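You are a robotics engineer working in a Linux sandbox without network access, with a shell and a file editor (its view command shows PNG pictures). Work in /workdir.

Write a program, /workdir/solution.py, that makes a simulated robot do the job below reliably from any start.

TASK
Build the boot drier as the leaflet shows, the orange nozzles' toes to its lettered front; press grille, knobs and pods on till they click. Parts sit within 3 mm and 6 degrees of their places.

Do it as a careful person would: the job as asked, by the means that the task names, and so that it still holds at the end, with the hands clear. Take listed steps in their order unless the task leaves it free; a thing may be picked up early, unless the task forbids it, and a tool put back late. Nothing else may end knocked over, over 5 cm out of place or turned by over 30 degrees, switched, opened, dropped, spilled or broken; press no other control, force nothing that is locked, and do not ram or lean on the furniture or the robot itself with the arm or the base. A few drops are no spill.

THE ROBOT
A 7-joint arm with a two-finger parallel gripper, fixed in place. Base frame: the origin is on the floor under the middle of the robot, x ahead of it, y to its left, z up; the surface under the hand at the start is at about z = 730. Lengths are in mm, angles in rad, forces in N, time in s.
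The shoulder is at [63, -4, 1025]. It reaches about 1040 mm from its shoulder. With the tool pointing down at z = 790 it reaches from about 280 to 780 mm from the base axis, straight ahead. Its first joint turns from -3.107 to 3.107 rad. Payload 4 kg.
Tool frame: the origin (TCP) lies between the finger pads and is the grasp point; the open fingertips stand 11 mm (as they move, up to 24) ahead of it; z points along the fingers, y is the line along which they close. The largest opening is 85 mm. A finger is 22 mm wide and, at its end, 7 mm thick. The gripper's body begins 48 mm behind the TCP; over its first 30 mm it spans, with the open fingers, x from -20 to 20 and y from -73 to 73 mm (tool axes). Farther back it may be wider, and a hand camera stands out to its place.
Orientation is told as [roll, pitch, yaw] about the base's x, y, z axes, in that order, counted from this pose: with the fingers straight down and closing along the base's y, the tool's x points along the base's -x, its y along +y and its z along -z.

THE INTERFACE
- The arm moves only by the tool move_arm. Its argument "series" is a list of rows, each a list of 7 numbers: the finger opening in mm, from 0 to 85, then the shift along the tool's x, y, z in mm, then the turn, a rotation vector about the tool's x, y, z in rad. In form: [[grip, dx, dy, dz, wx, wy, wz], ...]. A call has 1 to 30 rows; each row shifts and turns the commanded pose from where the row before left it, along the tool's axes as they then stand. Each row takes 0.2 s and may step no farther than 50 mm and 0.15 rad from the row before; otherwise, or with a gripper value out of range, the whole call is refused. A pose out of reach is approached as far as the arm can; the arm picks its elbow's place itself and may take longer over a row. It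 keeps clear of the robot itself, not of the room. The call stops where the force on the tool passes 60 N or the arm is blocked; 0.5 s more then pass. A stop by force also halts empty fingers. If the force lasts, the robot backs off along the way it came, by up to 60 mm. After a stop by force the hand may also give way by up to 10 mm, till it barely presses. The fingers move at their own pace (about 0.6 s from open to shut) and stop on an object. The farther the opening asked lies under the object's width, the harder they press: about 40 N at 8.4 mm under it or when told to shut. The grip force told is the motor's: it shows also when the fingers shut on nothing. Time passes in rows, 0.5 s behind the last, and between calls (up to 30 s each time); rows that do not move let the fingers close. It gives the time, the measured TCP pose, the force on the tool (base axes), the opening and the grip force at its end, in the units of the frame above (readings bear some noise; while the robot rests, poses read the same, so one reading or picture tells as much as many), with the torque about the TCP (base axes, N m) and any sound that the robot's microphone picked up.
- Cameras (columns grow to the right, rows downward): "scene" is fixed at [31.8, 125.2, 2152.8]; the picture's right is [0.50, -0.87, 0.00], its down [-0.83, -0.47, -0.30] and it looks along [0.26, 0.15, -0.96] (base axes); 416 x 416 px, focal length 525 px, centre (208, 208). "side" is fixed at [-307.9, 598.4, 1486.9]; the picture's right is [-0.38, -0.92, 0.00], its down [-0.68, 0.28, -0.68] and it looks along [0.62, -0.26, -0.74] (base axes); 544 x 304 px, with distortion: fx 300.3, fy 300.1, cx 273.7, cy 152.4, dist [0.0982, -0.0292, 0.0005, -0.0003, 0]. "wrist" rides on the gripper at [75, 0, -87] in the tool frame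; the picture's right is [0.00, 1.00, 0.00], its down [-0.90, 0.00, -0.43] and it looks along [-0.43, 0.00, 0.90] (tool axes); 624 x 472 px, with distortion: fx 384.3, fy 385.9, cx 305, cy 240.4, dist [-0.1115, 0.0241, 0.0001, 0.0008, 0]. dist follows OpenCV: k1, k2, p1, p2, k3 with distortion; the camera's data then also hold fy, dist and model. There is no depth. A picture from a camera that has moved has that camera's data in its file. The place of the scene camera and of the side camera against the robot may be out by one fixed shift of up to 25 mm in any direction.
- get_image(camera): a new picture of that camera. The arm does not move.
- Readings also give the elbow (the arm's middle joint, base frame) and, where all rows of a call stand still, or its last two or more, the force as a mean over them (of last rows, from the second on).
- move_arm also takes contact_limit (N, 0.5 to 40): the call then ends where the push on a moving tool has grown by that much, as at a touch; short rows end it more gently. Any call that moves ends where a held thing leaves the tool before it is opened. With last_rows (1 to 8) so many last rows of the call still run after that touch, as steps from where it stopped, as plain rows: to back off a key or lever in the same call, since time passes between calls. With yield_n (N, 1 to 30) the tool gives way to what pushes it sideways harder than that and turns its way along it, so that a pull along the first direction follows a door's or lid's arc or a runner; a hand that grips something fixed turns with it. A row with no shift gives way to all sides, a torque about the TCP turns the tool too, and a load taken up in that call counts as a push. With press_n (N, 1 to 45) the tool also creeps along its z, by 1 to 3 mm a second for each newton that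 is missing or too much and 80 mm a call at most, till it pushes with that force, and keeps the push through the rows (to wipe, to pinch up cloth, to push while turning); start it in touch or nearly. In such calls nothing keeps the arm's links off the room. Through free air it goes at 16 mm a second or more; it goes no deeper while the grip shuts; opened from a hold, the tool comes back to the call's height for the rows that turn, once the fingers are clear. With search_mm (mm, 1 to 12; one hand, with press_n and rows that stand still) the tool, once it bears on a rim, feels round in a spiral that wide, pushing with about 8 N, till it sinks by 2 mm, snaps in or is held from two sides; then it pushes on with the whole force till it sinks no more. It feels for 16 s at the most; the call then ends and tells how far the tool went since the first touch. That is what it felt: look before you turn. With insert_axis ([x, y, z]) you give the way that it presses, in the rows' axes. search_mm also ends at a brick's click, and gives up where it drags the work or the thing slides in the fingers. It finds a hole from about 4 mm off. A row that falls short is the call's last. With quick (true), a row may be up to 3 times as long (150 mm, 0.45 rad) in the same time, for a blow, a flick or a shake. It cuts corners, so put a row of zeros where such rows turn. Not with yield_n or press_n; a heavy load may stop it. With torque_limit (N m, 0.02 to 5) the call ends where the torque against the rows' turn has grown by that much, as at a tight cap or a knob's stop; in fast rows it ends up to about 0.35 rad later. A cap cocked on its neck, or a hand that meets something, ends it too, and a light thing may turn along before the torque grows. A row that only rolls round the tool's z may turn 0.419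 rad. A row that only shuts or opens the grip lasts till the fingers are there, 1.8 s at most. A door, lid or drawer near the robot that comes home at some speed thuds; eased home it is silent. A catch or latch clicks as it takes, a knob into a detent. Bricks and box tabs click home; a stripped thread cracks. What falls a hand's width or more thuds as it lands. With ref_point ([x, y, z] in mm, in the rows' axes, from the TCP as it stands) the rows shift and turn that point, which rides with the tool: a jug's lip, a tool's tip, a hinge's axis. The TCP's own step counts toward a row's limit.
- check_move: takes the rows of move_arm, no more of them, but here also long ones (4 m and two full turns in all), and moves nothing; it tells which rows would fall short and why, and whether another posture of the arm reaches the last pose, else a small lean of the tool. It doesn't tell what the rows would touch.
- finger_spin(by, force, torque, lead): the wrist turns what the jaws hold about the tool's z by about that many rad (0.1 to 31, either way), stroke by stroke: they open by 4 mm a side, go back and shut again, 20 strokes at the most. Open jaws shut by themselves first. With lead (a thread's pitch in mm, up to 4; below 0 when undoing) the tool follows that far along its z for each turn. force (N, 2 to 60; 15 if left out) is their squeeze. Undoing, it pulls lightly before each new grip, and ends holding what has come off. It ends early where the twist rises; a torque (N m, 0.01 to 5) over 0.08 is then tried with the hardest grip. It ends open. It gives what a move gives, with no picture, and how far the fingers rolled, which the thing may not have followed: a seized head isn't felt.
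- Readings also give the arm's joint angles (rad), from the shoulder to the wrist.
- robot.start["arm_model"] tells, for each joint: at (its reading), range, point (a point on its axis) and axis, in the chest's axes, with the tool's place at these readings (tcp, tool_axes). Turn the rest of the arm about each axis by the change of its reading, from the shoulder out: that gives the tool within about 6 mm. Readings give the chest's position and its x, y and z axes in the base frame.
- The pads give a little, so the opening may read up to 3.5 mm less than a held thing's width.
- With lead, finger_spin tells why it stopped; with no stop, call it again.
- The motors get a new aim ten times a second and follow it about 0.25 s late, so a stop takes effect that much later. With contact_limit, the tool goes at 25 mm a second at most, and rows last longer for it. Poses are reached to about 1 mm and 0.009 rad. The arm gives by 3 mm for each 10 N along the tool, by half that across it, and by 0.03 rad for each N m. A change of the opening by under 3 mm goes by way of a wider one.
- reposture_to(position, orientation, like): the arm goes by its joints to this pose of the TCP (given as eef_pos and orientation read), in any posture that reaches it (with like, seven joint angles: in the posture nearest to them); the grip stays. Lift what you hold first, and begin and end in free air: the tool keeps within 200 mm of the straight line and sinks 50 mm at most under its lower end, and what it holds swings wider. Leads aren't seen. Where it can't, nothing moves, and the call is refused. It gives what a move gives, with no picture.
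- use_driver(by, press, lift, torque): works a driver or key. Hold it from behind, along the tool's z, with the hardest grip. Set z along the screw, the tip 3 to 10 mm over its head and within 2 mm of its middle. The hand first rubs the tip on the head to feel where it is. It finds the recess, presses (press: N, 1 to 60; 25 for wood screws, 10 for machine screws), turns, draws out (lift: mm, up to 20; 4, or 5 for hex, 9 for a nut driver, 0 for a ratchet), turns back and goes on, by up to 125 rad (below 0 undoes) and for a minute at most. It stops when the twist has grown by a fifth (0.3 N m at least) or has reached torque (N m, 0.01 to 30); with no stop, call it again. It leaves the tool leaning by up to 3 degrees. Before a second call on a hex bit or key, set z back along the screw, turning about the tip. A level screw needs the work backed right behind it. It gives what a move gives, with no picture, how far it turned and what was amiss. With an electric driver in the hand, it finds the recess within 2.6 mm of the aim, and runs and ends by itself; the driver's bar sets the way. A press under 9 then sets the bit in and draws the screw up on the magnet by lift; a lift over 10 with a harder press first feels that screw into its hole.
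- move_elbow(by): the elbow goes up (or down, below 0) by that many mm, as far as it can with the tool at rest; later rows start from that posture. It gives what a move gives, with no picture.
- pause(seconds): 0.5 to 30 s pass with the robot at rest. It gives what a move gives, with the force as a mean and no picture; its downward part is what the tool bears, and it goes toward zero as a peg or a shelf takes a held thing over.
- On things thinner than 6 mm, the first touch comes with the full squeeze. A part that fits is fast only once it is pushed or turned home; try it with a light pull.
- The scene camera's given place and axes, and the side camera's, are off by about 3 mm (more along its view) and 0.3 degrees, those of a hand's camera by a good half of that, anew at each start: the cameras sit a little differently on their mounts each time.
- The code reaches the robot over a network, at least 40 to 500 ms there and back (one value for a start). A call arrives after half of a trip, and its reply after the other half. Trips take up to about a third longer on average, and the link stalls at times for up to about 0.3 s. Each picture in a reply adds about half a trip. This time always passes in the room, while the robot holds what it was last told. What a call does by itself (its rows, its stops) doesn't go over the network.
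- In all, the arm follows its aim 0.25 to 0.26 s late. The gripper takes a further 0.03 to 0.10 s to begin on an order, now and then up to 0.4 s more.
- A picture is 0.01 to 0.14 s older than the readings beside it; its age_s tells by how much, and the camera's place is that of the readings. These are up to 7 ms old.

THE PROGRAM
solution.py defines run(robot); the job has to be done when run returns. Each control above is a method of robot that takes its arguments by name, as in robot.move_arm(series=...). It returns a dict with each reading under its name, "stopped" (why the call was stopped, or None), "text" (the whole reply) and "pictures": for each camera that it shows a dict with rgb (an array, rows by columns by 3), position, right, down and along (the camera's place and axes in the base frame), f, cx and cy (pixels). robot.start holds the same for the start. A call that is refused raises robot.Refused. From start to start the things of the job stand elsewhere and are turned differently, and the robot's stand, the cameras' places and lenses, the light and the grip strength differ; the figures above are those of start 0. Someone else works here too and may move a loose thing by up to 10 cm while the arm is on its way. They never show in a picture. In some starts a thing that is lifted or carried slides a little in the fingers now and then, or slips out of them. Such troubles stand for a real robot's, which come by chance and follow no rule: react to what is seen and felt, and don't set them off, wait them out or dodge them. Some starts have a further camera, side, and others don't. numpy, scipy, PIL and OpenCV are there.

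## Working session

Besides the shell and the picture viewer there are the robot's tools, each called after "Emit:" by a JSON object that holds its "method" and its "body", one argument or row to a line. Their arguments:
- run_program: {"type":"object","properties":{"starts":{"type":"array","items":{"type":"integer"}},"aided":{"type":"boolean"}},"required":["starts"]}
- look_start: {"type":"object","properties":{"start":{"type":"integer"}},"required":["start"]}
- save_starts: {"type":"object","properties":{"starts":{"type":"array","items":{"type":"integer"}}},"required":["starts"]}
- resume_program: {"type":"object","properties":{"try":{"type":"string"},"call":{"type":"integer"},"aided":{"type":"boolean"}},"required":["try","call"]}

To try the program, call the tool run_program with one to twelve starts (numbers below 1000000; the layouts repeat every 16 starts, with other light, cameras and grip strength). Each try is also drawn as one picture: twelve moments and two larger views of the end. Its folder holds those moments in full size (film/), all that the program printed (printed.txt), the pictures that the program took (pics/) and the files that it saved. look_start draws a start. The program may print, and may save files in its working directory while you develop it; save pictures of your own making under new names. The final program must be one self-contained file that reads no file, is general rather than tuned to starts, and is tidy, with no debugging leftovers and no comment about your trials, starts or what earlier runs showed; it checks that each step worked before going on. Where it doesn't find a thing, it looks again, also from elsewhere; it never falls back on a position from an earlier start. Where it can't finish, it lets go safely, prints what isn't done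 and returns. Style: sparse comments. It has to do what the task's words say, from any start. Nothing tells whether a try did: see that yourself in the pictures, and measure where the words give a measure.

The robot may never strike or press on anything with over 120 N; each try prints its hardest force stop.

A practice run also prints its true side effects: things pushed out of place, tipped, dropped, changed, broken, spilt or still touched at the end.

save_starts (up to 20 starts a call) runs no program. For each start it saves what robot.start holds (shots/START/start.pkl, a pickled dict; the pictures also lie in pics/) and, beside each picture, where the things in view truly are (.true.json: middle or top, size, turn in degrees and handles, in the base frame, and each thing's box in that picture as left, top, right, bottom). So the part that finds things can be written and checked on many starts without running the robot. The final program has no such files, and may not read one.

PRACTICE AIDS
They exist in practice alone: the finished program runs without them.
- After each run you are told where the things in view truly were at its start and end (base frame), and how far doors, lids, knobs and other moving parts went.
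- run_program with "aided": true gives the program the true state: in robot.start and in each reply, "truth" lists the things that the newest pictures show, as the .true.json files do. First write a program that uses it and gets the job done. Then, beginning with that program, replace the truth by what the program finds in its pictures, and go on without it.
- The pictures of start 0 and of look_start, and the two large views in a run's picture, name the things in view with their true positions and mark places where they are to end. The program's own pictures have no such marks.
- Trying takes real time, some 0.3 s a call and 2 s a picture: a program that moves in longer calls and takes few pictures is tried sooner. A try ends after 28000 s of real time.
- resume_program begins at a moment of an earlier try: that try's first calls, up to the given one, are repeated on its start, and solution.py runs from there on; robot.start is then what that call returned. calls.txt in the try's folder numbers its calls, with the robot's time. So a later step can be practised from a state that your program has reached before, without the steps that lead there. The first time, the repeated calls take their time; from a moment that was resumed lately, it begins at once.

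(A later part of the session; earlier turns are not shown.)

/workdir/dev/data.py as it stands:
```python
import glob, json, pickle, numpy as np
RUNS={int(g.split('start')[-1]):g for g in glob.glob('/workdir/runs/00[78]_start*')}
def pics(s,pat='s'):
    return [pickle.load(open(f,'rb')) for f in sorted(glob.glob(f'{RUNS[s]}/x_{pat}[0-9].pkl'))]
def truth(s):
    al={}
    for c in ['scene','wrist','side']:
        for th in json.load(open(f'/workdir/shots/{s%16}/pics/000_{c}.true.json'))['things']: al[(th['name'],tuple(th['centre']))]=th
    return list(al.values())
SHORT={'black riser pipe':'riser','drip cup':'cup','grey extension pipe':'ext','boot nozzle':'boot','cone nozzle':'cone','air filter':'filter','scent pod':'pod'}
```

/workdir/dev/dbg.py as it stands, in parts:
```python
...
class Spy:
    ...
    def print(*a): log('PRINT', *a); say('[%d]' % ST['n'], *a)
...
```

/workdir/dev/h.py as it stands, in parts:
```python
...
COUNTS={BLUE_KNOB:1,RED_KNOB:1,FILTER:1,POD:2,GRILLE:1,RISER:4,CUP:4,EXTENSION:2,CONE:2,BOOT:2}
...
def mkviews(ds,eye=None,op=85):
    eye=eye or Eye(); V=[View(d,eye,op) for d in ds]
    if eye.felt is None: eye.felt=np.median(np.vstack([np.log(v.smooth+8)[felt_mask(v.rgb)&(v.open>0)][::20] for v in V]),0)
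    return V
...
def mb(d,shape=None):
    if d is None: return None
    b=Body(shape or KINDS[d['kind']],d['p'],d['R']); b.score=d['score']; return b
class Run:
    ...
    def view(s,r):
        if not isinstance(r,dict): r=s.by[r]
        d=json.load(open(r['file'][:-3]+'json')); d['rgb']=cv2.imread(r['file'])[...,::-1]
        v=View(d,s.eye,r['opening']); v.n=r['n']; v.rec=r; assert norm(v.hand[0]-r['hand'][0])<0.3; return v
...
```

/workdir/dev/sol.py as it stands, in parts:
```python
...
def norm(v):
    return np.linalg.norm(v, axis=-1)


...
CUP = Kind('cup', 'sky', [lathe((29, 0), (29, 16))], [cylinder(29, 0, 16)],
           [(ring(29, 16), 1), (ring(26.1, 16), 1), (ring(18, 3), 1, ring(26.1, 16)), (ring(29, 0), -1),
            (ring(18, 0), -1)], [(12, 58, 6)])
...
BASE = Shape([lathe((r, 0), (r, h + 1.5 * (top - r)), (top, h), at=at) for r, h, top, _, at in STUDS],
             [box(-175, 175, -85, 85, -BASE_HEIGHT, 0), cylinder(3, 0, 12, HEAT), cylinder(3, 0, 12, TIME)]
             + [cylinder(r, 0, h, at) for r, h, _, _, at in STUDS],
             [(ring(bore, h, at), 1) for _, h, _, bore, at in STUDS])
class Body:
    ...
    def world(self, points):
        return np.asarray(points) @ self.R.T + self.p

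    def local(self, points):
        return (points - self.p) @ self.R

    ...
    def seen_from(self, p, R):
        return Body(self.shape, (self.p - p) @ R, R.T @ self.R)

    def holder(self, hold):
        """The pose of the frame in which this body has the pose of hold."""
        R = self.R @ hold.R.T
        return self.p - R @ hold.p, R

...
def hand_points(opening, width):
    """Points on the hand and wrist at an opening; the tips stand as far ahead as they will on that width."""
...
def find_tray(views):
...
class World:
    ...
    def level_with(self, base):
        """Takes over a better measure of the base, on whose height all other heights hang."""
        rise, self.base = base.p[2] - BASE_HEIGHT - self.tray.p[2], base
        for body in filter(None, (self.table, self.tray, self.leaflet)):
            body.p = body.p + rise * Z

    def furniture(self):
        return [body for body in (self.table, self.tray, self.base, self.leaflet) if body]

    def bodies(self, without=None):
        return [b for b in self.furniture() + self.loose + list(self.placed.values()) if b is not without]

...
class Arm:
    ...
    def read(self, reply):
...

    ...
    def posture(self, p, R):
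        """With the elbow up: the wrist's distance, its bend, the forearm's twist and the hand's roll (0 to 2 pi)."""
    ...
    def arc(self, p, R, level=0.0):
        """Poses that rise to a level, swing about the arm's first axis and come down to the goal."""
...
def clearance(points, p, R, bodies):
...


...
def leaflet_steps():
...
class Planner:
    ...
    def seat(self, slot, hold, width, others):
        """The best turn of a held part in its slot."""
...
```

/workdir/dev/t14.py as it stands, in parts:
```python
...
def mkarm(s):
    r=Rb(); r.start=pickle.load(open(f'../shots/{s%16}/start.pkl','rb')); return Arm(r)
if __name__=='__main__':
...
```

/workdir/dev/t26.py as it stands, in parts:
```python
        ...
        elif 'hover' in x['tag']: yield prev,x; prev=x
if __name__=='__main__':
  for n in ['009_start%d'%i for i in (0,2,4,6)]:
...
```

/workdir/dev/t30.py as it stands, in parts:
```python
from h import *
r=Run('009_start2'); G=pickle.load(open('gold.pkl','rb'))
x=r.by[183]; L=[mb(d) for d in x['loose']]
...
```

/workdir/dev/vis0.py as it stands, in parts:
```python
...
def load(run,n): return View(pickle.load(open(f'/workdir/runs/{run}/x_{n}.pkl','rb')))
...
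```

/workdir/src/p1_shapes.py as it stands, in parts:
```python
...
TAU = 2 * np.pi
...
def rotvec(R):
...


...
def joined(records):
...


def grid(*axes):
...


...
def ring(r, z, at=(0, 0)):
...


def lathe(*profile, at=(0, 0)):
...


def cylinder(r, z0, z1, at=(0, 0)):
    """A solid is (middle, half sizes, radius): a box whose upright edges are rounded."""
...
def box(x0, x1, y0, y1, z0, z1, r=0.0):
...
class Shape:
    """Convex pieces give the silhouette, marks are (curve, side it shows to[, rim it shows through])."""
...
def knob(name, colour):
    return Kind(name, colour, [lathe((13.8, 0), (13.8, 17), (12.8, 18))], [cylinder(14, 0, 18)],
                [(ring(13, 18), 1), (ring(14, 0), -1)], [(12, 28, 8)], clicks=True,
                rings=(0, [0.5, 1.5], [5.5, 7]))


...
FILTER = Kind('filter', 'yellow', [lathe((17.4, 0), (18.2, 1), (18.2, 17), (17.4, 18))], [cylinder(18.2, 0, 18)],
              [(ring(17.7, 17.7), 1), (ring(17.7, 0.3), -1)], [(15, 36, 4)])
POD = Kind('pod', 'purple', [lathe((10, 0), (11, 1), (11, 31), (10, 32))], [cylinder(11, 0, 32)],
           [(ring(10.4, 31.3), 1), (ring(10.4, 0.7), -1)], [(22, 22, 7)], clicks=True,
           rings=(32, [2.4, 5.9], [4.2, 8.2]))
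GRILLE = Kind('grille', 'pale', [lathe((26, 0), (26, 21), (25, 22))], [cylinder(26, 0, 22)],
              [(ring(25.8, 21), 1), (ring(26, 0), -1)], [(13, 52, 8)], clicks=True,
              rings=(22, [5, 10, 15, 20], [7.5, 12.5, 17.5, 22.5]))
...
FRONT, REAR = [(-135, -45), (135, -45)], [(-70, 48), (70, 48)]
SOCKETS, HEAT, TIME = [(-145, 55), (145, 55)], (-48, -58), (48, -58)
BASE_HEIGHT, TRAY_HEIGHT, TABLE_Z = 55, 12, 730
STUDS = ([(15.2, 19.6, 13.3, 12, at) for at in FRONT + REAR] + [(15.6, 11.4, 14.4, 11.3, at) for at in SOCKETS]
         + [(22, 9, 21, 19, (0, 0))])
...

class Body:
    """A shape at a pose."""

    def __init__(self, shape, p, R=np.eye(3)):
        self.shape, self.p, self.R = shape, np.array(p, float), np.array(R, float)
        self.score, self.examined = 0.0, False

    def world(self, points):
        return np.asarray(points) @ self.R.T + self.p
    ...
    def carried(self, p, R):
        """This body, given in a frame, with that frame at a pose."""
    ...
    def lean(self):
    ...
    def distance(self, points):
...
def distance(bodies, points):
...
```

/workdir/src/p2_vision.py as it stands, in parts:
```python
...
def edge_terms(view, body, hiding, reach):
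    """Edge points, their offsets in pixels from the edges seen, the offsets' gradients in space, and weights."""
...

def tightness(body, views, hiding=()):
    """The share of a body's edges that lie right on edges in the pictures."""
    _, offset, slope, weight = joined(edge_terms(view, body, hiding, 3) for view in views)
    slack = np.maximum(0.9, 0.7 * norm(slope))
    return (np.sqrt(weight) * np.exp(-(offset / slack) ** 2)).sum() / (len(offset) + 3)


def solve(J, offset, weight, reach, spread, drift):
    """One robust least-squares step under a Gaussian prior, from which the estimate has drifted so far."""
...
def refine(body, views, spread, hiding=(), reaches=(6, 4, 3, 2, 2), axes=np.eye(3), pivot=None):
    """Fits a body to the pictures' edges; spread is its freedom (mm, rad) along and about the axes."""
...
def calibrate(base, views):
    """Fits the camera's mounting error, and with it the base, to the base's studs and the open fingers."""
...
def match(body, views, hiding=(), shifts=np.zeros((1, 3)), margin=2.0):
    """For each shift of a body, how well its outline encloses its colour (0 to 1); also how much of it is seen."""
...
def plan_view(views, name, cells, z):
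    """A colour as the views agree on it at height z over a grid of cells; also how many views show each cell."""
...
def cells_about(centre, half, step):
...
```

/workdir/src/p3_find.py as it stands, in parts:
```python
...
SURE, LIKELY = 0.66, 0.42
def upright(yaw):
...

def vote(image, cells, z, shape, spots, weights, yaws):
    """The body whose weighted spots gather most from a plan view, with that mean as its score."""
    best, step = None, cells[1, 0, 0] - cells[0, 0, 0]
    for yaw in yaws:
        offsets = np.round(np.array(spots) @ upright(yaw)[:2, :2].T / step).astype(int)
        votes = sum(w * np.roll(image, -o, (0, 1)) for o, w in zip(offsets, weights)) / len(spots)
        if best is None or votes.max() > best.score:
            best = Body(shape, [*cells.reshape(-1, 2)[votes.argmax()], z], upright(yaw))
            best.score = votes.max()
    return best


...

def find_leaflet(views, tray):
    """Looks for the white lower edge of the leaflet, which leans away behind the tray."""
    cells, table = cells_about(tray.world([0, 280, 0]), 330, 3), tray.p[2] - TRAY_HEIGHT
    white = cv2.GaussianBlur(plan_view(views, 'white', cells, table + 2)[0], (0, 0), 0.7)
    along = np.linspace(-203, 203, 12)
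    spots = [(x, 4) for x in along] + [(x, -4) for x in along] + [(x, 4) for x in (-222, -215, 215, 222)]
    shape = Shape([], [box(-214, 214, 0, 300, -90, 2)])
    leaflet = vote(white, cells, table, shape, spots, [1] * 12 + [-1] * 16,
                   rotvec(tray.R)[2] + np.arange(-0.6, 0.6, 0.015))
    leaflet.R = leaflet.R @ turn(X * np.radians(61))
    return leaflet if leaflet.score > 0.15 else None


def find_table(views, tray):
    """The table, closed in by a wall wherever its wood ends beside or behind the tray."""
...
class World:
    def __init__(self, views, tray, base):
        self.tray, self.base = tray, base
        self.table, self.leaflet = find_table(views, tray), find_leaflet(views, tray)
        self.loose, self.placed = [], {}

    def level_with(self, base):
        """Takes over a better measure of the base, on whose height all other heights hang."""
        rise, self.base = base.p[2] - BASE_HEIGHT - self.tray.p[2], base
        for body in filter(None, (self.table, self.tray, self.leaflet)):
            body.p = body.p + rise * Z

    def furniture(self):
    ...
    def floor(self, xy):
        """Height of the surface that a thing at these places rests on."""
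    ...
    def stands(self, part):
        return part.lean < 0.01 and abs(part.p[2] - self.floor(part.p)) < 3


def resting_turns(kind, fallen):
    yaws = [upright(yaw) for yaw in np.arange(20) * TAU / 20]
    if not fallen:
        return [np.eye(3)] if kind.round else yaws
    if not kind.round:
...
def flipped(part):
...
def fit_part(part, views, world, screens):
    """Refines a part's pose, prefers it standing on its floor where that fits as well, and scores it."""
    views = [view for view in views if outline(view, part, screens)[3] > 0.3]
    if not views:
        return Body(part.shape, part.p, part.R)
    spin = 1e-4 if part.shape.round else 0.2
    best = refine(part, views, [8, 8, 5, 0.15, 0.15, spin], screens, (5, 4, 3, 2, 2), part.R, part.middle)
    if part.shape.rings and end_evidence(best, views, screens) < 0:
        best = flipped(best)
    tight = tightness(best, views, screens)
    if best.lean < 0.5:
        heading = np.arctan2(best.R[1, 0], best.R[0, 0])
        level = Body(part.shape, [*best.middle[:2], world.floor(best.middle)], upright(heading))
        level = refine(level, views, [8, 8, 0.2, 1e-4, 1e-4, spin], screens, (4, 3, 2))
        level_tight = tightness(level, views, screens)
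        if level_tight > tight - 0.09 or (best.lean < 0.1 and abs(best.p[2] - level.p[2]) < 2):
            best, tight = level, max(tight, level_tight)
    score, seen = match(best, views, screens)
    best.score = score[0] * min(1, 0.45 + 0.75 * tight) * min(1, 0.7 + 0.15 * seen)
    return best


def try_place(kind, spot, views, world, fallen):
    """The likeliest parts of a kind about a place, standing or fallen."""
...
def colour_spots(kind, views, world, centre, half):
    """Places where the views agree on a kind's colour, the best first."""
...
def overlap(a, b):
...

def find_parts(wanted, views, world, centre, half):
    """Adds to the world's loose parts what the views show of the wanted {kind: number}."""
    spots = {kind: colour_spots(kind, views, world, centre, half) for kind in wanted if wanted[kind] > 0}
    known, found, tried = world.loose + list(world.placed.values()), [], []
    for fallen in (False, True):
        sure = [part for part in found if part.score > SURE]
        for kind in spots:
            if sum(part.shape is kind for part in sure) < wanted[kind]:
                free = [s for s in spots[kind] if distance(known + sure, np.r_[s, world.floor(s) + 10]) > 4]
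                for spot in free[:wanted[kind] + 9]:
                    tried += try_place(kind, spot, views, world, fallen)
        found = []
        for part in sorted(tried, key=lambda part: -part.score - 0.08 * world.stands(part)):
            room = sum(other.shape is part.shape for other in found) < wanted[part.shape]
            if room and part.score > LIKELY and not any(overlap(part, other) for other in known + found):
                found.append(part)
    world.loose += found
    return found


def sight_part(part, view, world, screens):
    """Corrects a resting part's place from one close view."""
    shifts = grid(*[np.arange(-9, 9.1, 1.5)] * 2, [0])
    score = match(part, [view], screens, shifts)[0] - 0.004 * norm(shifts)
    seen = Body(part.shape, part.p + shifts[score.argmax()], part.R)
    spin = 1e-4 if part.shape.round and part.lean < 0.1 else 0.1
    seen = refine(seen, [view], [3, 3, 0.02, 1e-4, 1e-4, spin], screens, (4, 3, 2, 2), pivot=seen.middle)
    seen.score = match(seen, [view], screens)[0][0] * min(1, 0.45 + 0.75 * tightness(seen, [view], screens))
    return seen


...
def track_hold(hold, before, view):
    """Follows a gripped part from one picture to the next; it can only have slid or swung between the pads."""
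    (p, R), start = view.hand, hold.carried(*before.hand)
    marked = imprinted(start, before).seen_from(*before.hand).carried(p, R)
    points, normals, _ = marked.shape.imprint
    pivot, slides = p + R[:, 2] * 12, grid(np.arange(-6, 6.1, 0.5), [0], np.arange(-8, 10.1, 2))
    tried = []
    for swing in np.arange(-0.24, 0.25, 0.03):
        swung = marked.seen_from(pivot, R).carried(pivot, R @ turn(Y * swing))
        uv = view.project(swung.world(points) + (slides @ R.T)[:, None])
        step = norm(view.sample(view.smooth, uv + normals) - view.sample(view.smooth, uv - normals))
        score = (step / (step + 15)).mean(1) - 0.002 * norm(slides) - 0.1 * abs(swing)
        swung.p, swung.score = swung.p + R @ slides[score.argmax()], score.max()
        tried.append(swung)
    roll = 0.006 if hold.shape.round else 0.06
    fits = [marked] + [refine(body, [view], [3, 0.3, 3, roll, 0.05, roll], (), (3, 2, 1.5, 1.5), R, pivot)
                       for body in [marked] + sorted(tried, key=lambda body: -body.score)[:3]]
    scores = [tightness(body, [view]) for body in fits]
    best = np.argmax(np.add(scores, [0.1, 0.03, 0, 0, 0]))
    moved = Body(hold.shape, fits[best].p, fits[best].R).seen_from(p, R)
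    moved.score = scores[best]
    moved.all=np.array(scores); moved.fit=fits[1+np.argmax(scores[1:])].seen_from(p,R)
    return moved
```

View /workdir/v/a.png

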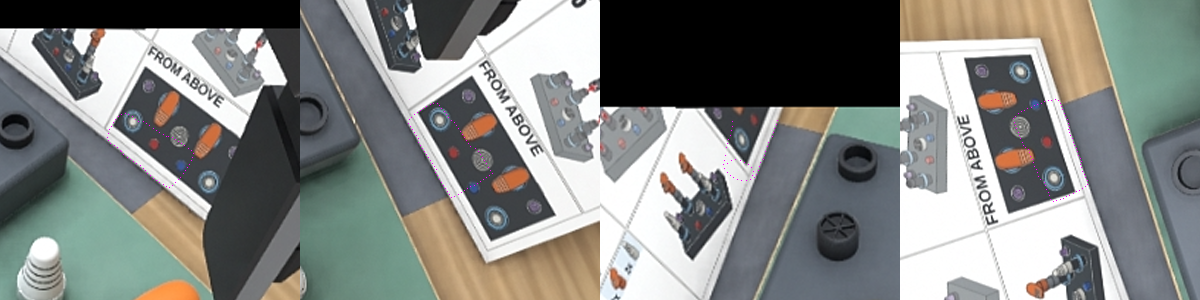

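```bash
cd /workdir; cut -c1-150 runs/010_start0/printed.txt | head -48; cd dev; cat > t31.py <<'E'
from h import *
class Rb: pass
def mkarm(s):
    r=Rb(); r.start=pickle.load(open(f'../shots/{s%16}/start.pkl','rb')); return Arm(r)
def replay(r,n):
    x=r.by[n]; V=[r.view(y) for y in r.rec[:10]]; tr=find_tray(V); b=mb(x['base'],BASE); w=World(V,tr,b); w.level_with(b)
    steps=leaflet_steps(); w.loose=[mb(d) for d in x['loose']]; w.placed={s:mb(x['placed'][s.label]) for s in steps if s.label in x['placed']}
    arm=mkarm(int(r.dir.split('start')[-1])); arm.p,arm.R=x['hand']; arm.roll=arm.posture(arm.p,arm.R)[3]
    return w,arm,Planner(arm,w),steps
if __name__=='__main__':
    r=Run('009_start2'); w,arm,pl,steps=replay(r,701); cup=min(w.loose,key=lambda b:norm(b.p-arm.p)); w.loose.remove(cup)
    hold=cup.seen_from(arm.p,arm.R); arm.p=arm.p+30*Z; slot=steps[13]; goal=pl.seat(slot,hold,58,w.bodies())[1]; p,R=goal.holder(hold); p=p+83*Z
    pts=np.vstack([hand_points(58,58),hold.world(CUP.corners)])
    print(w.table.shape.solids[0],w.tray.local(arm.p))
    for q,Q in arm.arc(p,R,950): print(q.round(),[round(clearance(pts,q,Q,[b])) for b in w.furniture()],round(clearance(pts,q,Q,w.bodies()[4:])))
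E
python t31.py
```

```text
down 2 plain
    [ 0.  0. -2.] [ 0.4 -1.  -0.2] r[-0.  2.  0.] then [ 0.5 -0.8  0.1] cam [0.28 0.07 0.21]
    [ 0.  0. -2.] [ 0.7 -0.7 -0.3] r[0. 0. 0.] then [ 0.8 -0.6 -0.1] cam [0.58 0.18 0.01]
    [ 0.  0. -2.] [ 0.9 -0.4 -0.7] r[0. 0. 0.] then [ 1.  -0.4 -0.3] cam [ 0.76  0.2  -0.38]
    [ 0.  0. -2.] [ 0.8 -0.7 -1. ] r[0. 0. 0.] then [ 0.9 -0.6 -0.6] cam [ 0.78  0.13 -0.48]
    [ 0.  0. -2.] [ 0.7 -0.4 -0.8] r[0. 0. 0.] then [ 0.9 -0.4 -0.5] cam [ 0.67  0.18 -0.38]
    [ 0.  0. -2.] [ 0.8 -0.4  0. ] r[-0.  0.  2.] then [ 0.7 -0.5 -0.5] cam [ 0.76  0.39 -0.28]
down 2 contact
    [ 0.  0. -2.] [0.  0.  0.9] r[0. 0. 0.] then [0.1 0.  1. ]
    [ 0.  0. -2.] [-0.5  0.9  0.8] r[-0.  0.  2.] then [-0.4  0.9  0.9]
    [ 0.  0. -2.] [0.1 0.  1. ] r[-0.  0.  2.] then [0.1 0.  1.1]
    [ 0.  0. -2.] [0.2 0.4 0.6] r[-0.  0.  2.] then [0.2 0.3 0.6]
    [ 0.  0. -2.] [0.4 0.1 0.3] r[-0.  0.  2.] then [0.4 0.2 0.4]
    [ 0.  0. -2.] [-0.2  0.2 -0.6] r[-0.  0.  2.] then [ 0.   0.3 -0.3]
lateral .5
    [0.5 0.  0. ] [-0.5  0.  -0.1] r[ 0. -0. -2.] then [-0.5  0.   0. ]
    [0.5 0.  0. ] [-1.  0.  0.] r[ 0. -0. -2.] then [-1.  0.  0.]
    [0.5 0.  0. ] [-0.1 -0.2  0.2] r[0. 0. 0.] then [-0.1 -0.2  0.4]
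    [0.5 0.  0. ] [-1.3  0.6 -0.8] r[0. 0. 0.] then [-1.2  0.6 -0.6]
    [-0.5  0.   0. ] [-0.7  0.6 -0.7] r[ 0. -0. -2.] then [-0.7  0.6 -0.6]
    [-0.5  0.   0. ] [-0.2  0.6 -0.6] r[0. 0. 0.] then [-0.2  0.6 -0.6]
    [-0.5  0.   0. ] [-0.5  0.3 -0.6] r[0. 0. 0.] then [-0.4  0.2 -0.7]
    [-0.5  0.   0. ] [-0.6  1.   0.5] r[ 0. -0. -2.] then [-0.6  0.9  0.4]
    [0.  0.5 0. ] [-0.6  0.4  0.4] r[ 0. -0. -2.] then [-0.6  0.4  0.4]
    [0.  0.5 0. ] [-0.6 -0.1  0.4] r[ 0. -0. -2.] then [-0.6 -0.1  0.4]
    [0.  0.5 0. ] [-0.9  0.3  0.4] r[ 0. -0. -2.] then [-0.9  0.3  0.3]
    [0.  0.5 0. ] [-0.3  0.4  0.3] r[ 0. -0. -2.] then [-0.3  0.4  0.3]
mixed
    [ 0.5  0.  -1. ] [-0.4  0.1  0. ] r[0. 0. 0.] then [-0.3  0.2  0.2]
    [-0.5  0.  -1. ] [ 0.   0.  -0.2] r[-0.  0.  2.] then [0.1 0.1 0. ]
    [ 0.   0.5 -1. ] [ 0.  -0.5 -0.2] r[-0.  0.  2.] then [ 0.1 -0.4  0. ]
    [ 0.  -0.5 -1. ] [ 0.6 -0.7  0. ] r[-0.  0.  2.] then [ 0.6 -0.7  0.1]
    [ 0.3  0.3 -1. ] [ 1.1 -0.8 -0.2] r[0. 0. 0.] then [ 1.1 -0.7  0.1]
    [-0.3 -0.3 -1. ] [ 0.3 -0.7  0. ] r[-0.  0.  2.] then [ 0.4 -0.8  0.1]
zero
    [0. 0. 0.] [0. 0. 0.] r[ 0. -0. -2.] then [0. 0. 0.]
    [0. 0. 0.] [0. 0. 0.] r[0. 0. 0.] then [0. 0. 0.]
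    [0. 0. 0.] [0. 0. 0.] r[ 0. -0. -2.] then [0. 0. 0.]
    [0. 0. 0.] [0. 0. 0.] r[ 0. -0. -2.] then [0. 0. 0.]
down 10
    [  0.   0. -10.] [ 0.4  0.  -0.3] r[-2.  2.  0.] then [0.5 0.3 0.2]
    [  0.   0. -10.] [-0.1  0.3 -0.8] r[-0.  2.  0.] then [-0.1  0.3 -0.4]
    [  0.   0. -10.] [ 0.5 -0.3 -0.6] r[0. 0. 0.] then [ 0.4 -0.3 -0.3]
    [ 0.  0. 10.] [ 0.2 -0.4  0.2] r[-0.  0.  2.] then [ 0.2 -0.5 -0.1]
    [ 0.  0. 10.] [ 0.6 -0.3  0. ] r[0. 0. 0.] then [ 0.6 -0.4  0. ]
    [ 0.  0. 10.] [0.7 0.4 0.5] r[0. 0. 0.] then [0.8 0.4 0.1]
(array([-238.,  318.,  -45.]), array([882.26, 553.95,  45.  ]), 0.0) [ 470.24 -139.06   44.78]
[647. -96. 825.] [15, 45, 291, 368] 176
[647. -96. 866.] [4, 87, 295, 384] 1000
[647. -96. 908.] [4, 129, 305, 403] 1000
[647. -96. 950.] [4, 171, 319, 422] 1000
[647. -96. 950.] [4, 171, 319, 422] 1000
[647. -80. 950.] [19, 171, 306, 407] 1000
[646. -64. 950.] [35, 171, 293, 393] 1000
[645. -49. 950.] [42, 171, 279, 381] 1000
[644. -33. 950.] [51, 171, 266, 370] 1000
[642. -17. 950.] [62, 171, 254, 359] 166
[640.  -2. 950.] [75, 171, 242, 347] 157
[637.  14. 950.] [90, 171, 229, 336] 149
[634.  29. 950.] [106, 172, 216, 328] 141
[631.  44. 950.] [125, 174, 205, 313] 136
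[627.  59. 950.] [145, 177, 194, 297] 131
[623.  74. 950.] [166, 181, 184, 285] 128
[618.  88. 950.] [190, 186, 175, 278] 126
[613. 102. 950.] [198, 186, 166, 272] 120
[608. 117. 950.] [198, 186, 157, 269] 114
[602. 131. 950.] [198, 186, 150, 267] 103
[596. 144. 950.] [198, 186, 142, 257] 90
[590. 158. 950.] [198, 186, 133, 250] 78
[583. 171. 950.] [198, 186, 125, 243] 68
[576. 184. 950.] [198, 186, 120, 239] 57
[568. 197. 950.] [198, 186, 115, 237] 46
[561. 209. 950.] [198, 186, 112, 237] 38
[553. 222. 950.] [198, 186, 111, 238] 36
[544. 234. 950.] [198, 186, 111, 241] 36
[536. 245. 950.] [198, 186, 111, 239] 36
[527. 257. 950.] [198, 186, 112, 236] 38
[527. 257. 950.] [198, 186, 112, 236] 38
[527. 257. 928.] [176, 164, 90, 226] 20
[527. 257. 928.] [176, 164, 90, 226] 20
[527. 257. 928.] [176, 164, 90, 226] 20
```

```bash
cd /workdir; grep -v "   \. \|track" runs/009_start6/log.txt | cut -c1-200 | head -24; grep -E "bearings" runs/009_start[24]/log.txt; grep -E "^(5[7-9]|6[0-9]) " runs/009_start2/log.txt | cut -c1-200
```

```text
43 68s stock 20 of 20 ['pod p[433.7 139.6 737.3] lean0.0 yaw0.0 sc0.66', 'pod p[251.7 358.2 737.4] lean0.0 yaw-0.0 sc0.66']
43 68s bearings eye [ 0.75  2.8   3.5  -0.04  1.45 -0.04] bias [ 0.35 -1.21 -0.32] base  p[463.2 384.  791.8] lean0.1 yaw-45.0 sc0.00
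43 68s == blue knob
43 68s  plan blue knob p[442.8  57.1 737.3] lean0.0 yaw-0.0 sc0.85 tilt0 beta0 op 46 roll4.0 
46 83s  sight d [-0.3 -0.8 -0. ] sc1.00
53 94s  hold [-2.55 -0.05 28.45] vs plan [-2.55 -0.05  0.57] vs seen [-1.83 -0.79  0.  ] rot [0.1 0.1 0.1] sc0.69
62 106s  low [-1.3 -1.1 19.2] [-0.  -0.7 16.8] [-0.1  0.3 15.8] [-0.   0.  14.9] [-0.   0.2 11.3]! lean0.1
65 113s  low [ 0.2 -2.8  0.6]! lean0.1
66 115s PRINT blue knob: the blue knob did not go home
72 127s  low [0.7 0.6 6.8] [ 0.2  0.7 -0.3]! lean0.1
104 173s stock 20 of 20 ['pod p[433.8 139.7 737.3] lean0.0 yaw0.0 sc0.65']
104 173s == blue knob
104 173s  plan blue knob p[323.1 305.  737.3] lean0.0 yaw-0.0 sc0.93 tilt0 beta0 op 46 roll3.6 
107 185s  sight d [ 0.  -0.9 -0. ] sc0.98
114 195s  hold [-2.17 -0.15 27.99] vs plan [-2.17 -0.15  0.1 ] vs seen [-1.33 -0.25  0.  ] rot [-0.3  0.   0.1] sc0.64
123 207s  low [ 0.7  0.  19.3] [-0.8 -0.1 17.1] [-0.4 -0.2 15.8] [ 0.1  0.2 13.7] [ 0.1  0.5 11.8]! lean0.2
126 214s  low [ 0.1 -2.4  1. ]! lean0.4
127 216s PRINT blue knob: the blue knob did not go home
133 228s  low [-1.5  0.3  6.8] [ 0.3 -0.4  0.2]! lean0.1
165 274s stock 20 of 20 ['pod p[433.7 139.5 737.3] lean0.0 yaw0.0 sc0.63']
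165 274s == blue knob
165 274s  plan blue knob p[321.9 304.8 737.3] lean0.0 yaw-0.0 sc0.94 tilt0 beta0 op 46 roll5.2 
168 286s  sight d [ 1.9 -0.3 -0. ] sc0.97
175 297s  hold [-2.61  0.08 28.19] vs plan [-2.61  0.08  0.3 ] vs seen [-1.84  1.04 -0.  ] rot [-0.4 -0.1  0.2] sc0.67
runs/009_start2/log.txt:43 76s bearings eye [ 0.06  2.34  1.54 -1.68  1.16  2.61] bias [-0.35 -1.15 -0.21] base  p[462.8 384.1 793.1] lean0.1 yaw-45.0 sc0.00
runs/009_start4/log.txt:43 64s bearings eye [-1.    0.17  1.7   0.05 -0.29  0.17] bias [ 0.42 -1.05 -0.13] base  p[463.6 455.1 795.3] lean0.1 yaw-45.0 sc0.00
57 107s  track d [0. 0. 0.] rot [0. 0. 0.] sc0.64
63 115s    . {'contact_limit': 6.0} [455.8, 312.6, 833.5] F [0.0, -0.1, 0.7] op 27.7  stopped in row 3: the force on the tool changed by as much as was asked; the commanded pose now lies on the ro 
63 115s  low [-2.4  1.  20. ] [-0.3 -1.1 16.5] [ 0.6  1.6 15.5] [-1.3 -0.2 14.1] [ 0.  -0.  14.9] [-0.5  1.2 12.2]! lean0.3
64 120s    . {'press_n': 10, 'search_mm': 5, 'insert_axis': [np.float64(-0.004999979166692709), np.float64(0.0019999736667356835), np.float64(0.9999855000517084)]} [456.0, 310.2, 821.9] F [0.4, 0.1, 2
65 122s    . {'contact_limit': 4} [456.0, 310.2, 821.9] F [0.4, 0.0, 0.5] op 27.7  stopped in row 1: the force on the tool changed by as much as was asked; the commanded pose now lies on the ro 
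66 123s    . {'contact_limit': 6.0} [456.0, 310.2, 821.9] F [0.1, -0.6, 0.2] op 27.7  stopped in row 1: the force on the tool changed by as much as was asked; the commanded pose now lies on the ro 
66 123s  low [-0.2 -1.2  0.6]! lean0.4
```

```bash
cd /workdir
python - <<'E'
p='src/p1_shapes.py'; s=open(p).read()
s=s.replace("[(12, 28, 8)], clicks=True","[(12, 28, 7)], clicks=True").replace("[(22, 22, 7)], clicks=True","[(22, 22, 5)], clicks=True").replace("[(13, 52, 8)], clicks=True","[(13, 52, 7)], clicks=True")
i=s.index("STUDS = ("); j=s.index("class Body")
s=s[:i]+'''# Studs as (radius, height, radius of the top, bore, place).
STUDS = ([(15.2, 19, 13.3, 12, at) for at in FRONT + REAR] + [(15.6, 10.8, 14.4, 11.3, at) for at in SOCKETS]
         + [(22, 8.4, 21, 19, (0, 0))])
BASE = Shape([lathe((r, -0.6), (r, h + 1.5 * (top - r)), (top, h), at=at) for r, h, top, _, at in STUDS],
             [box(-175, 175, -85, 85, -BASE_HEIGHT, 0), cylinder(3, 0, 12, HEAT), cylinder(3, 0, 12, TIME)]
             + [cylinder(r, 0, h + 0.8, at) for r, h, _, _, at in STUDS],
             [(ring(bore, h, at), 1) for _, h, _, bore, at in STUDS])


'''+s[j:]
open(p,'w').write(s)

p='src/p2_vision.py'; s=open(p).read()
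s=s.replace('''def tightness(body, views, hiding=()):
    """The share of a body's edges that lie right on edges in the pictures."""
    _, offset, slope, weight = joined(edge_terms(view, body, hiding, 3) for view in views)
    slack = np.maximum(0.9, 0.7 * norm(slope))
    return (np.sqrt(weight) * np.exp(-(offset / slack) ** 2)).sum() / (len(offset) + 3)
''','''def share_met(offset, slope, weight):
    slack = np.maximum(0.9, 0.7 * norm(slope))
    return (np.sqrt(weight) * np.exp(-(offset / slack) ** 2)).sum() / (len(offset) + 3)


def tightness(body, views, hiding=()):
    """The share of a body's edges that lie right on edges in the pictures."""
    return share_met(*joined(edge_terms(view, body, hiding, 3) for view in views)[1:])
''')
open(p,'w').write(s)

p='src/p3_find.py'; s=open(p).read()
i=s.index('def vote'); j=s.index('def find_leaflet')
s=s[:i]+'''def vote(images, spots, cells, z, shape, yaws):
    """The body whose spots gather most, each from its own plan view, with that mean as its score."""
    best, step = None, cells[1, 0, 0] - cells[0, 0, 0]
    for yaw in yaws:
        offsets = np.round(np.array(spots) @ upright(yaw)[:2, :2].T / step).astype(int)
        votes = sum(np.roll(image, -offset, (0, 1)) for image, offset in zip(images, offsets)) / len(spots)
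        if best is None or votes.max() > best.score:
            best = Body(shape, [*cells.reshape(-1, 2)[votes.argmax()], z], upright(yaw))
            best.score = votes.max()
    return best


def spot_base(views, tray, filled=()):
    """Looks for the pattern of the base's black studs and of the parts in the filled slots."""
    cells, top = cells_about(tray.p, 420, 3), tray.p[2] + BASE_HEIGHT
    marks = {at: ('stud', 9) for at in FRONT + REAR + SOCKETS}
    marks.update({slot.at: (slot.kind.colour, slot.seat + slot.kind.height / 2) for slot in filled
                  if slot.kind is not CUP})
    blobs = {}
    for colour, z in set(marks.values()):
        plan = plan_view(views, colour, cells, top + z)[0]
        blobs[colour, z] = np.minimum(cv2.GaussianBlur(plan, (0, 0), 2.7) - cv2.GaussianBlur(plan, (0, 0), 8), 0.25)
    base = vote([blobs[mark] for mark in marks.values()], list(marks), cells, top, BASE, np.arange(0, TAU, 0.035))
    return base if base.score > 0.1 else None


def find_base(views, tray):
    base = spot_base(views, tray)
    if base is None:
        return None
    shifts, tried = grid(*[np.arange(-6, 6.1, 1.5)] * 2, np.arange(-6, 6.1, 3)), []
    for yaw in (-0.02, 0, 0.02):
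        turned = Body(BASE, base.p, upright(yaw) @ base.R)
        score = match(turned, views, (), shifts, 1.5)[0]
        turned.p, turned.score = turned.p + shifts[score.argmax()], score.max()
        tried.append(turned)
    return refine(max(tried, key=lambda body: body.score), views, [5, 5, 5, 1e-5, 1e-5, 0.1], (), (4, 3, 3, 2))


def settle_base(base, views, world, hiding, reaches):
    """Fits the base in the plane by its studs and the parts that it bears, and scores it."""
    riders = [part.seen_from(world.base.p, world.base.R) for part in world.placed.values()]
    base, drift = Body(BASE, base.p, base.R), np.zeros(3)
    for reach in (*reaches, None):
        bodies = [base] + [rider.carried(base.p, base.R) for rider in riders]
        points, offset, slope, weight = joined(
            edge_terms(view, body, [*hiding, *(other for other in bodies if other is not body)], reach or 3)
            for view in views for body in bodies)
        if reach:
            J = np.c_[slope[:, :2], np.cross(points - base.p, slope)[:, 2]]
            step = solve(J, offset, weight, reach, [4, 4, 0.03], drift)
            base.p, base.R, drift = base.p + [*step[:2], 0], upright(step[2]) @ base.R, drift + step
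    base.score = share_met(offset, slope, weight)
    return base


'''+s[j:]
s=s.replace('''vote(white, cells, table, shape, spots, [1] * 12 + [-1] * 16,
                   rotvec''','''vote([white] * 12 + [-white] * 16, spots, cells, table, shape,
                   rotvec''')
s=s.replace('''        self.loose, self.placed = [], {}

    def level_with(self, base):
        """Takes over a better measure of the base, on whose height all other heights hang."""
        rise, self.base = base.p[2] - BASE_HEIGHT - self.tray.p[2], base
        for body in filter(None, (self.table, self.tray, self.leaflet)):
            body.p = body.p + rise * Z
''','''        self.loose, self.placed, self.ghosts = [], {}, []

    def move_base(self, base):
        for slot, part in self.placed.items():
            self.placed[slot] = part.seen_from(self.base.p, self.base.R).carried(base.p, base.R)
        self.base = base
''')
s=s.replace('''        self.tray, self.base = tray, base
        self.table''','''        self.tray, self.base = Body(tray.shape, [*tray.p[:2], base.p[2] - BASE_HEIGHT], tray.R), base
        self.table''').replace("find_table(views, tray), find_leaflet(views, tray)","find_table(views, self.tray), find_leaflet(views, self.tray)")
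s=s.replace('''        return part.lean < 0.01 and abs(part.p[2] - self.floor(part.p)) < 3
''','''        return part.lean < 0.01 and abs(part.p[2] - self.floor(part.p)) < 3

    def doubts(self, part):
        """Whether a part was seen poorly, has fallen, or stands so near an edge that it may lean."""
        around = self.floor(part.world(ring(part.shape.radius + 3, 0)))
        return part.score < SURE or not self.stands(part) or np.ptp(around) > 0
''')
s=s.replace('''    score, seen = match(best, views, screens)
    best.score = score[0] * min(1, 0.45 + 0.75 * tight) * min(1, 0.7 + 0.15 * seen)
    return best
''','''    if best.shape is FILTER and best.lean > np.pi / 2:
        best = flipped(best)
    score, seen = match(best, views, screens)
    sunk = max(0, -distance(world.furniture(), best.world(best.shape.corners)).min() - 5)
    best.score = score[0] * min(1, 0.45 + 0.75 * tight) * min(1, 0.55 + 0.25 * seen) - 0.03 * sunk
    return best
''')
i=s.index('def find_parts'); j=s.index('def sight_part')
s=s[:i]+'''def find_parts(wanted, views, world, centre, half, close=False):
    """Adds to the world's loose parts what the views show of the wanted {kind: number}."""
    def belief(part):
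        refuted = not close and any(ghost.shape is part.shape and overlap(ghost, part) for ghost in world.ghosts)
        return part.score + (0.02 if close else 0.08) * world.stands(part) - 0.25 * refuted

    spots = {kind: colour_spots(kind, views, world, centre, half) for kind in wanted if wanted[kind] > 0}
    known, found, tried = world.loose + list(world.placed.values()), [], []
    for fallen in (False, True):
        sure = [part for part in found if belief(part) > SURE + 0.08 and not close]
        for kind in spots:
            if sum(part.shape is kind for part in sure) < wanted[kind]:
                free = [s for s in spots[kind] if distance(known + sure, np.r_[s, world.floor(s) + 10]) > 4]
                for spot in free[:wanted[kind] + (3 if close else 9)]:
                    tried += try_place(kind, spot, views, world, fallen)
        found = []
        for part in sorted(tried, key=belief, reverse=True):
            room = sum(other.shape is part.shape for other in found) < wanted[part.shape]
            if room and belief(part) > LIKELY and not any(overlap(part, other) for other in known + found):
                found.append(part)
    world.loose += found
    return found


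def rate(part, views, screens):
    part.score = match(part, views, screens)[0][0] * min(1, 0.45 + 0.75 * tightness(part, views, screens))
    return part


def find_on_post(slot, views, world):
    """The part of a slot, wherever it sits between the mouth and the seat."""
    seat, tried = slot.body(world), []
    screens = [body for body in world.screens(seat) if body is not world.placed.get(slot)]
    lifts = np.outer(np.arange(0, slot.mouth - slot.seat + 3, 2), Z)
    for yaw in [0] if slot.kind.round else np.arange(-0.6, 0.61, 0.15):
        part = Body(slot.kind, seat.p, upright(yaw) @ seat.R)
        score = match(part, views, screens, lifts)[0]
        part.p, part.score = part.p + lifts[score.argmax()], score.max()
        tried.append(part)
    part = max(tried, key=lambda body: body.score)
    spread = [3, 3, 3, 0.06, 0.06, 1e-4 if slot.kind.round else 0.1]
    return rate(refine(part, views, spread, screens, (5, 4, 3, 2, 2), pivot=part.middle), views, screens)


def misfit(part, seat):
    """How far a part is off its seat, as a share of the 3 mm and 6 degrees allowed."""
    turned = part.lean if part.shape.round else norm(rotvec(part.R @ seat.R.T))
    return max(norm(part.middle - seat.middle) / 3, turned / np.radians(6))


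'''+s[j:]
s=s.replace('''    seen.score = match(seen, [view], screens)[0][0] * min(1, 0.45 + 0.75 * tightness(seen, [view], screens))
    return seen
''','''    return rate(seen, [view], screens)
''')
s=s.replace("""    moved.all=np.array(scores); moved.fit=fits[1+np.argmax(scores[1:])].seen_from(p,R)
""","")
s=s.replace('''    best = np.argmax(np.add(scores, [0.1, 0.03, 0, 0, 0]))
    moved = Body(hold.shape, fits[best].p, fits[best].R).seen_from(p, R)
    moved.score = scores[best]
    return moved
''','''    best = np.argmax(np.add(scores, [0.07, 0.02, 0, 0, 0]))
    moved = Body(hold.shape, fits[best].p, fits[best].R).seen_from(p, R)
    moved.score = scores[best]
    return moved
''')
open(p,'w').write(s)
E
cd dev; cat > t9.py <<'E'
from h import *
NM=dict(riser='riser',cup='cup',ext='extension',boot='boot',cone='cone',filter='filter',pod='pod')
def world(s):
    V=mkviews(pics(s)); tr=find_tray(V); b=calibrate(find_base(V,tr),V)
    return V,World(V,tr,b)
if __name__=='__main__':
  for s in map(int,sys.argv[1:]):
    V,w=world(s); t0=time.time(); F=find_parts(COUNTS,V,w,w.tray.p,620)
    print(s,len(F),'%.1fs'%(time.time()-t0),'z %.2f'%(w.base.p[2]-797),'min %.2f'%min(p.score for p in F), 'missing',[k.name for k in COUNTS if sum(p.shape is k for p in F)<COUNTS[k]])
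    for t in truth(s):
        c=[p for p in F if p.shape.name==NM[SHORT[t['name']]]]
        if not c: continue
        cen=lambda p:(lambda P:(P.max(0)+P.min(0))/2)(np.vstack(p.shape.pieces))
        e=min((p.world(cen(p))-t['centre'] for p in c),key=norm)
        if norm(e)>3: print('   off',t['name'],t['centre'],e,t['tilt'])
    for p in F:
        if w.doubts(p): print('   ',p.shape.name,p.p.round(),'lean %.0f sc %.2f'%(np.degrees(p.lean),p.score))
    pickle.dump([(p.shape.name,p.p,p.R,p.score) for p in F],open(f'found{s}.pkl','wb'))
E
python -c "import h"; (python t9.py 16 17 18 19 20 21 22 23 > /tmp/a.txt 2>&1 &  python t9.py 24 25 26 27 28 29 30 31 > /tmp/b.txt 2>&1; wait); cat /tmp/a.txt /tmp/b.txt
```

```text
16 20 5.9s z -0.30 min 0.70 missing []
    cup [404. 110. 742.] lean 0 sc 0.94
    riser [664. 304. 742.] lean 0 sc 0.92
17 20 5.3s z 0.40 min 0.76 missing []
   off air filter [10.0, 471.0, 747.0] [ 0.61 -0.56 -5.73] 32
    blue knob [659. 213. 742.] lean 0 sc 1.00
    cup [402. 134. 742.] lean 0 sc 0.98
    filter [ 10. 470. 732.] lean 8 sc 0.85
18 20 5.6s z -0.05 min 0.69 missing []
    cup [178. 341. 742.] lean 0 sc 0.91
    riser [505.   6. 742.] lean 0 sc 0.79
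19 20 9.2s z 0.09 min 0.75 missing []
    cup [324. -18. 742.] lean 0 sc 0.93
    pod [290.  91. 730.] lean 0 sc 0.92
    extension [ 686. -371.  753.] lean 96 sc 0.98
    riser [ 656. -267.  742.] lean 0 sc 0.90
    riser [ 309. -314.  742.] lean 0 sc 0.80
20 20 5.7s z -0.17 min 0.71 missing []
    blue knob [409. 177. 742.] lean 0 sc 1.00
    pod [170. 418. 742.] lean 0 sc 0.82
21 20 11.7s z 0.20 min 0.63 missing []
    red knob [234. 357. 730.] lean 0 sc 0.97
    boot [ 464. -459.  742.] lean 0 sc 0.96
    grille [ 246. -196.  741.] lean 22 sc 0.98
    cup [269.  24. 742.] lean 0 sc 0.90
    cup [254. 165. 742.] lean 0 sc 0.88
    blue knob [ 235. -118.  730.] lean 0 sc 0.75
    riser [ 549. -521.  730.] lean 0 sc 0.65
    boot [439. 333. 742.] lean 0 sc 0.63
22 20 5.5s z 0.09 min 0.70 missing []
    blue knob [443.  58. 742.] lean 0 sc 0.80
23 20 12.8s z -0.02 min 0.65 missing []
    extension [824. 292. 752.] lean 95 sc 0.99
    grille [507.  87. 742.] lean 0 sc 0.91
    riser [825. 155. 730.] lean 0 sc 0.65
24 20 9.3s z -0.09 min 0.66 missing []
    cup [333. 194. 742.] lean 0 sc 1.00
    cup [102. 399. 742.] lean 0 sc 0.92
    extension [807. 233. 751.] lean 95 sc 1.00
25 20 5.5s z 0.07 min 0.73 missing []
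    riser [727. 267. 742.] lean 0 sc 0.90
26 20 13.7s z 0.04 min 0.75 missing []
    cup [332. 121. 742.] lean 0 sc 0.93
    extension [ 477. -399.  751.] lean 95 sc 1.00
    cup [317. -78. 742.] lean 0 sc 0.92
    riser [ 685. -169.  751.] lean 93 sc 0.89
27 20 5.4s z -1.29 min 0.70 missing []
28 20 5.7s z -0.07 min 0.73 missing []
    cup [ 304. -190.  742.] lean 0 sc 0.88
29 20 6.1s z -0.12 min 0.50 missing []
    boot [725. 144. 742.] lean 0 sc 1.00
    grille [310. 202. 742.] lean 0 sc 0.93
    red knob [155. 342. 741.] lean 1 sc 1.00
    riser [466.  66. 742.] lean 0 sc 0.74
    blue knob [342. 118. 735.] lean 28 sc 0.50
30 20 5.8s z 0.25 min 0.70 missing []
    red knob [310. 216. 742.] lean 0 sc 1.00
    cup [324. 126. 742.] lean 0 sc 1.00
31 20 10.6s z -0.36 min 0.80 missing []
    cup [ 327. -300.  742.] lean 0 sc 0.97
    grille [ 277. -217.  742.] lean 0 sc 0.96
    cup [ 277. -101.  742.] lean 0 sc 0.94
    pod [ 269. -374.  739.] lean 91 sc 0.95
    riser [ 643. -254.  749.] lean 93 sc 0.93
    riser [584. 319. 742.] lean 0 sc 0.80
```

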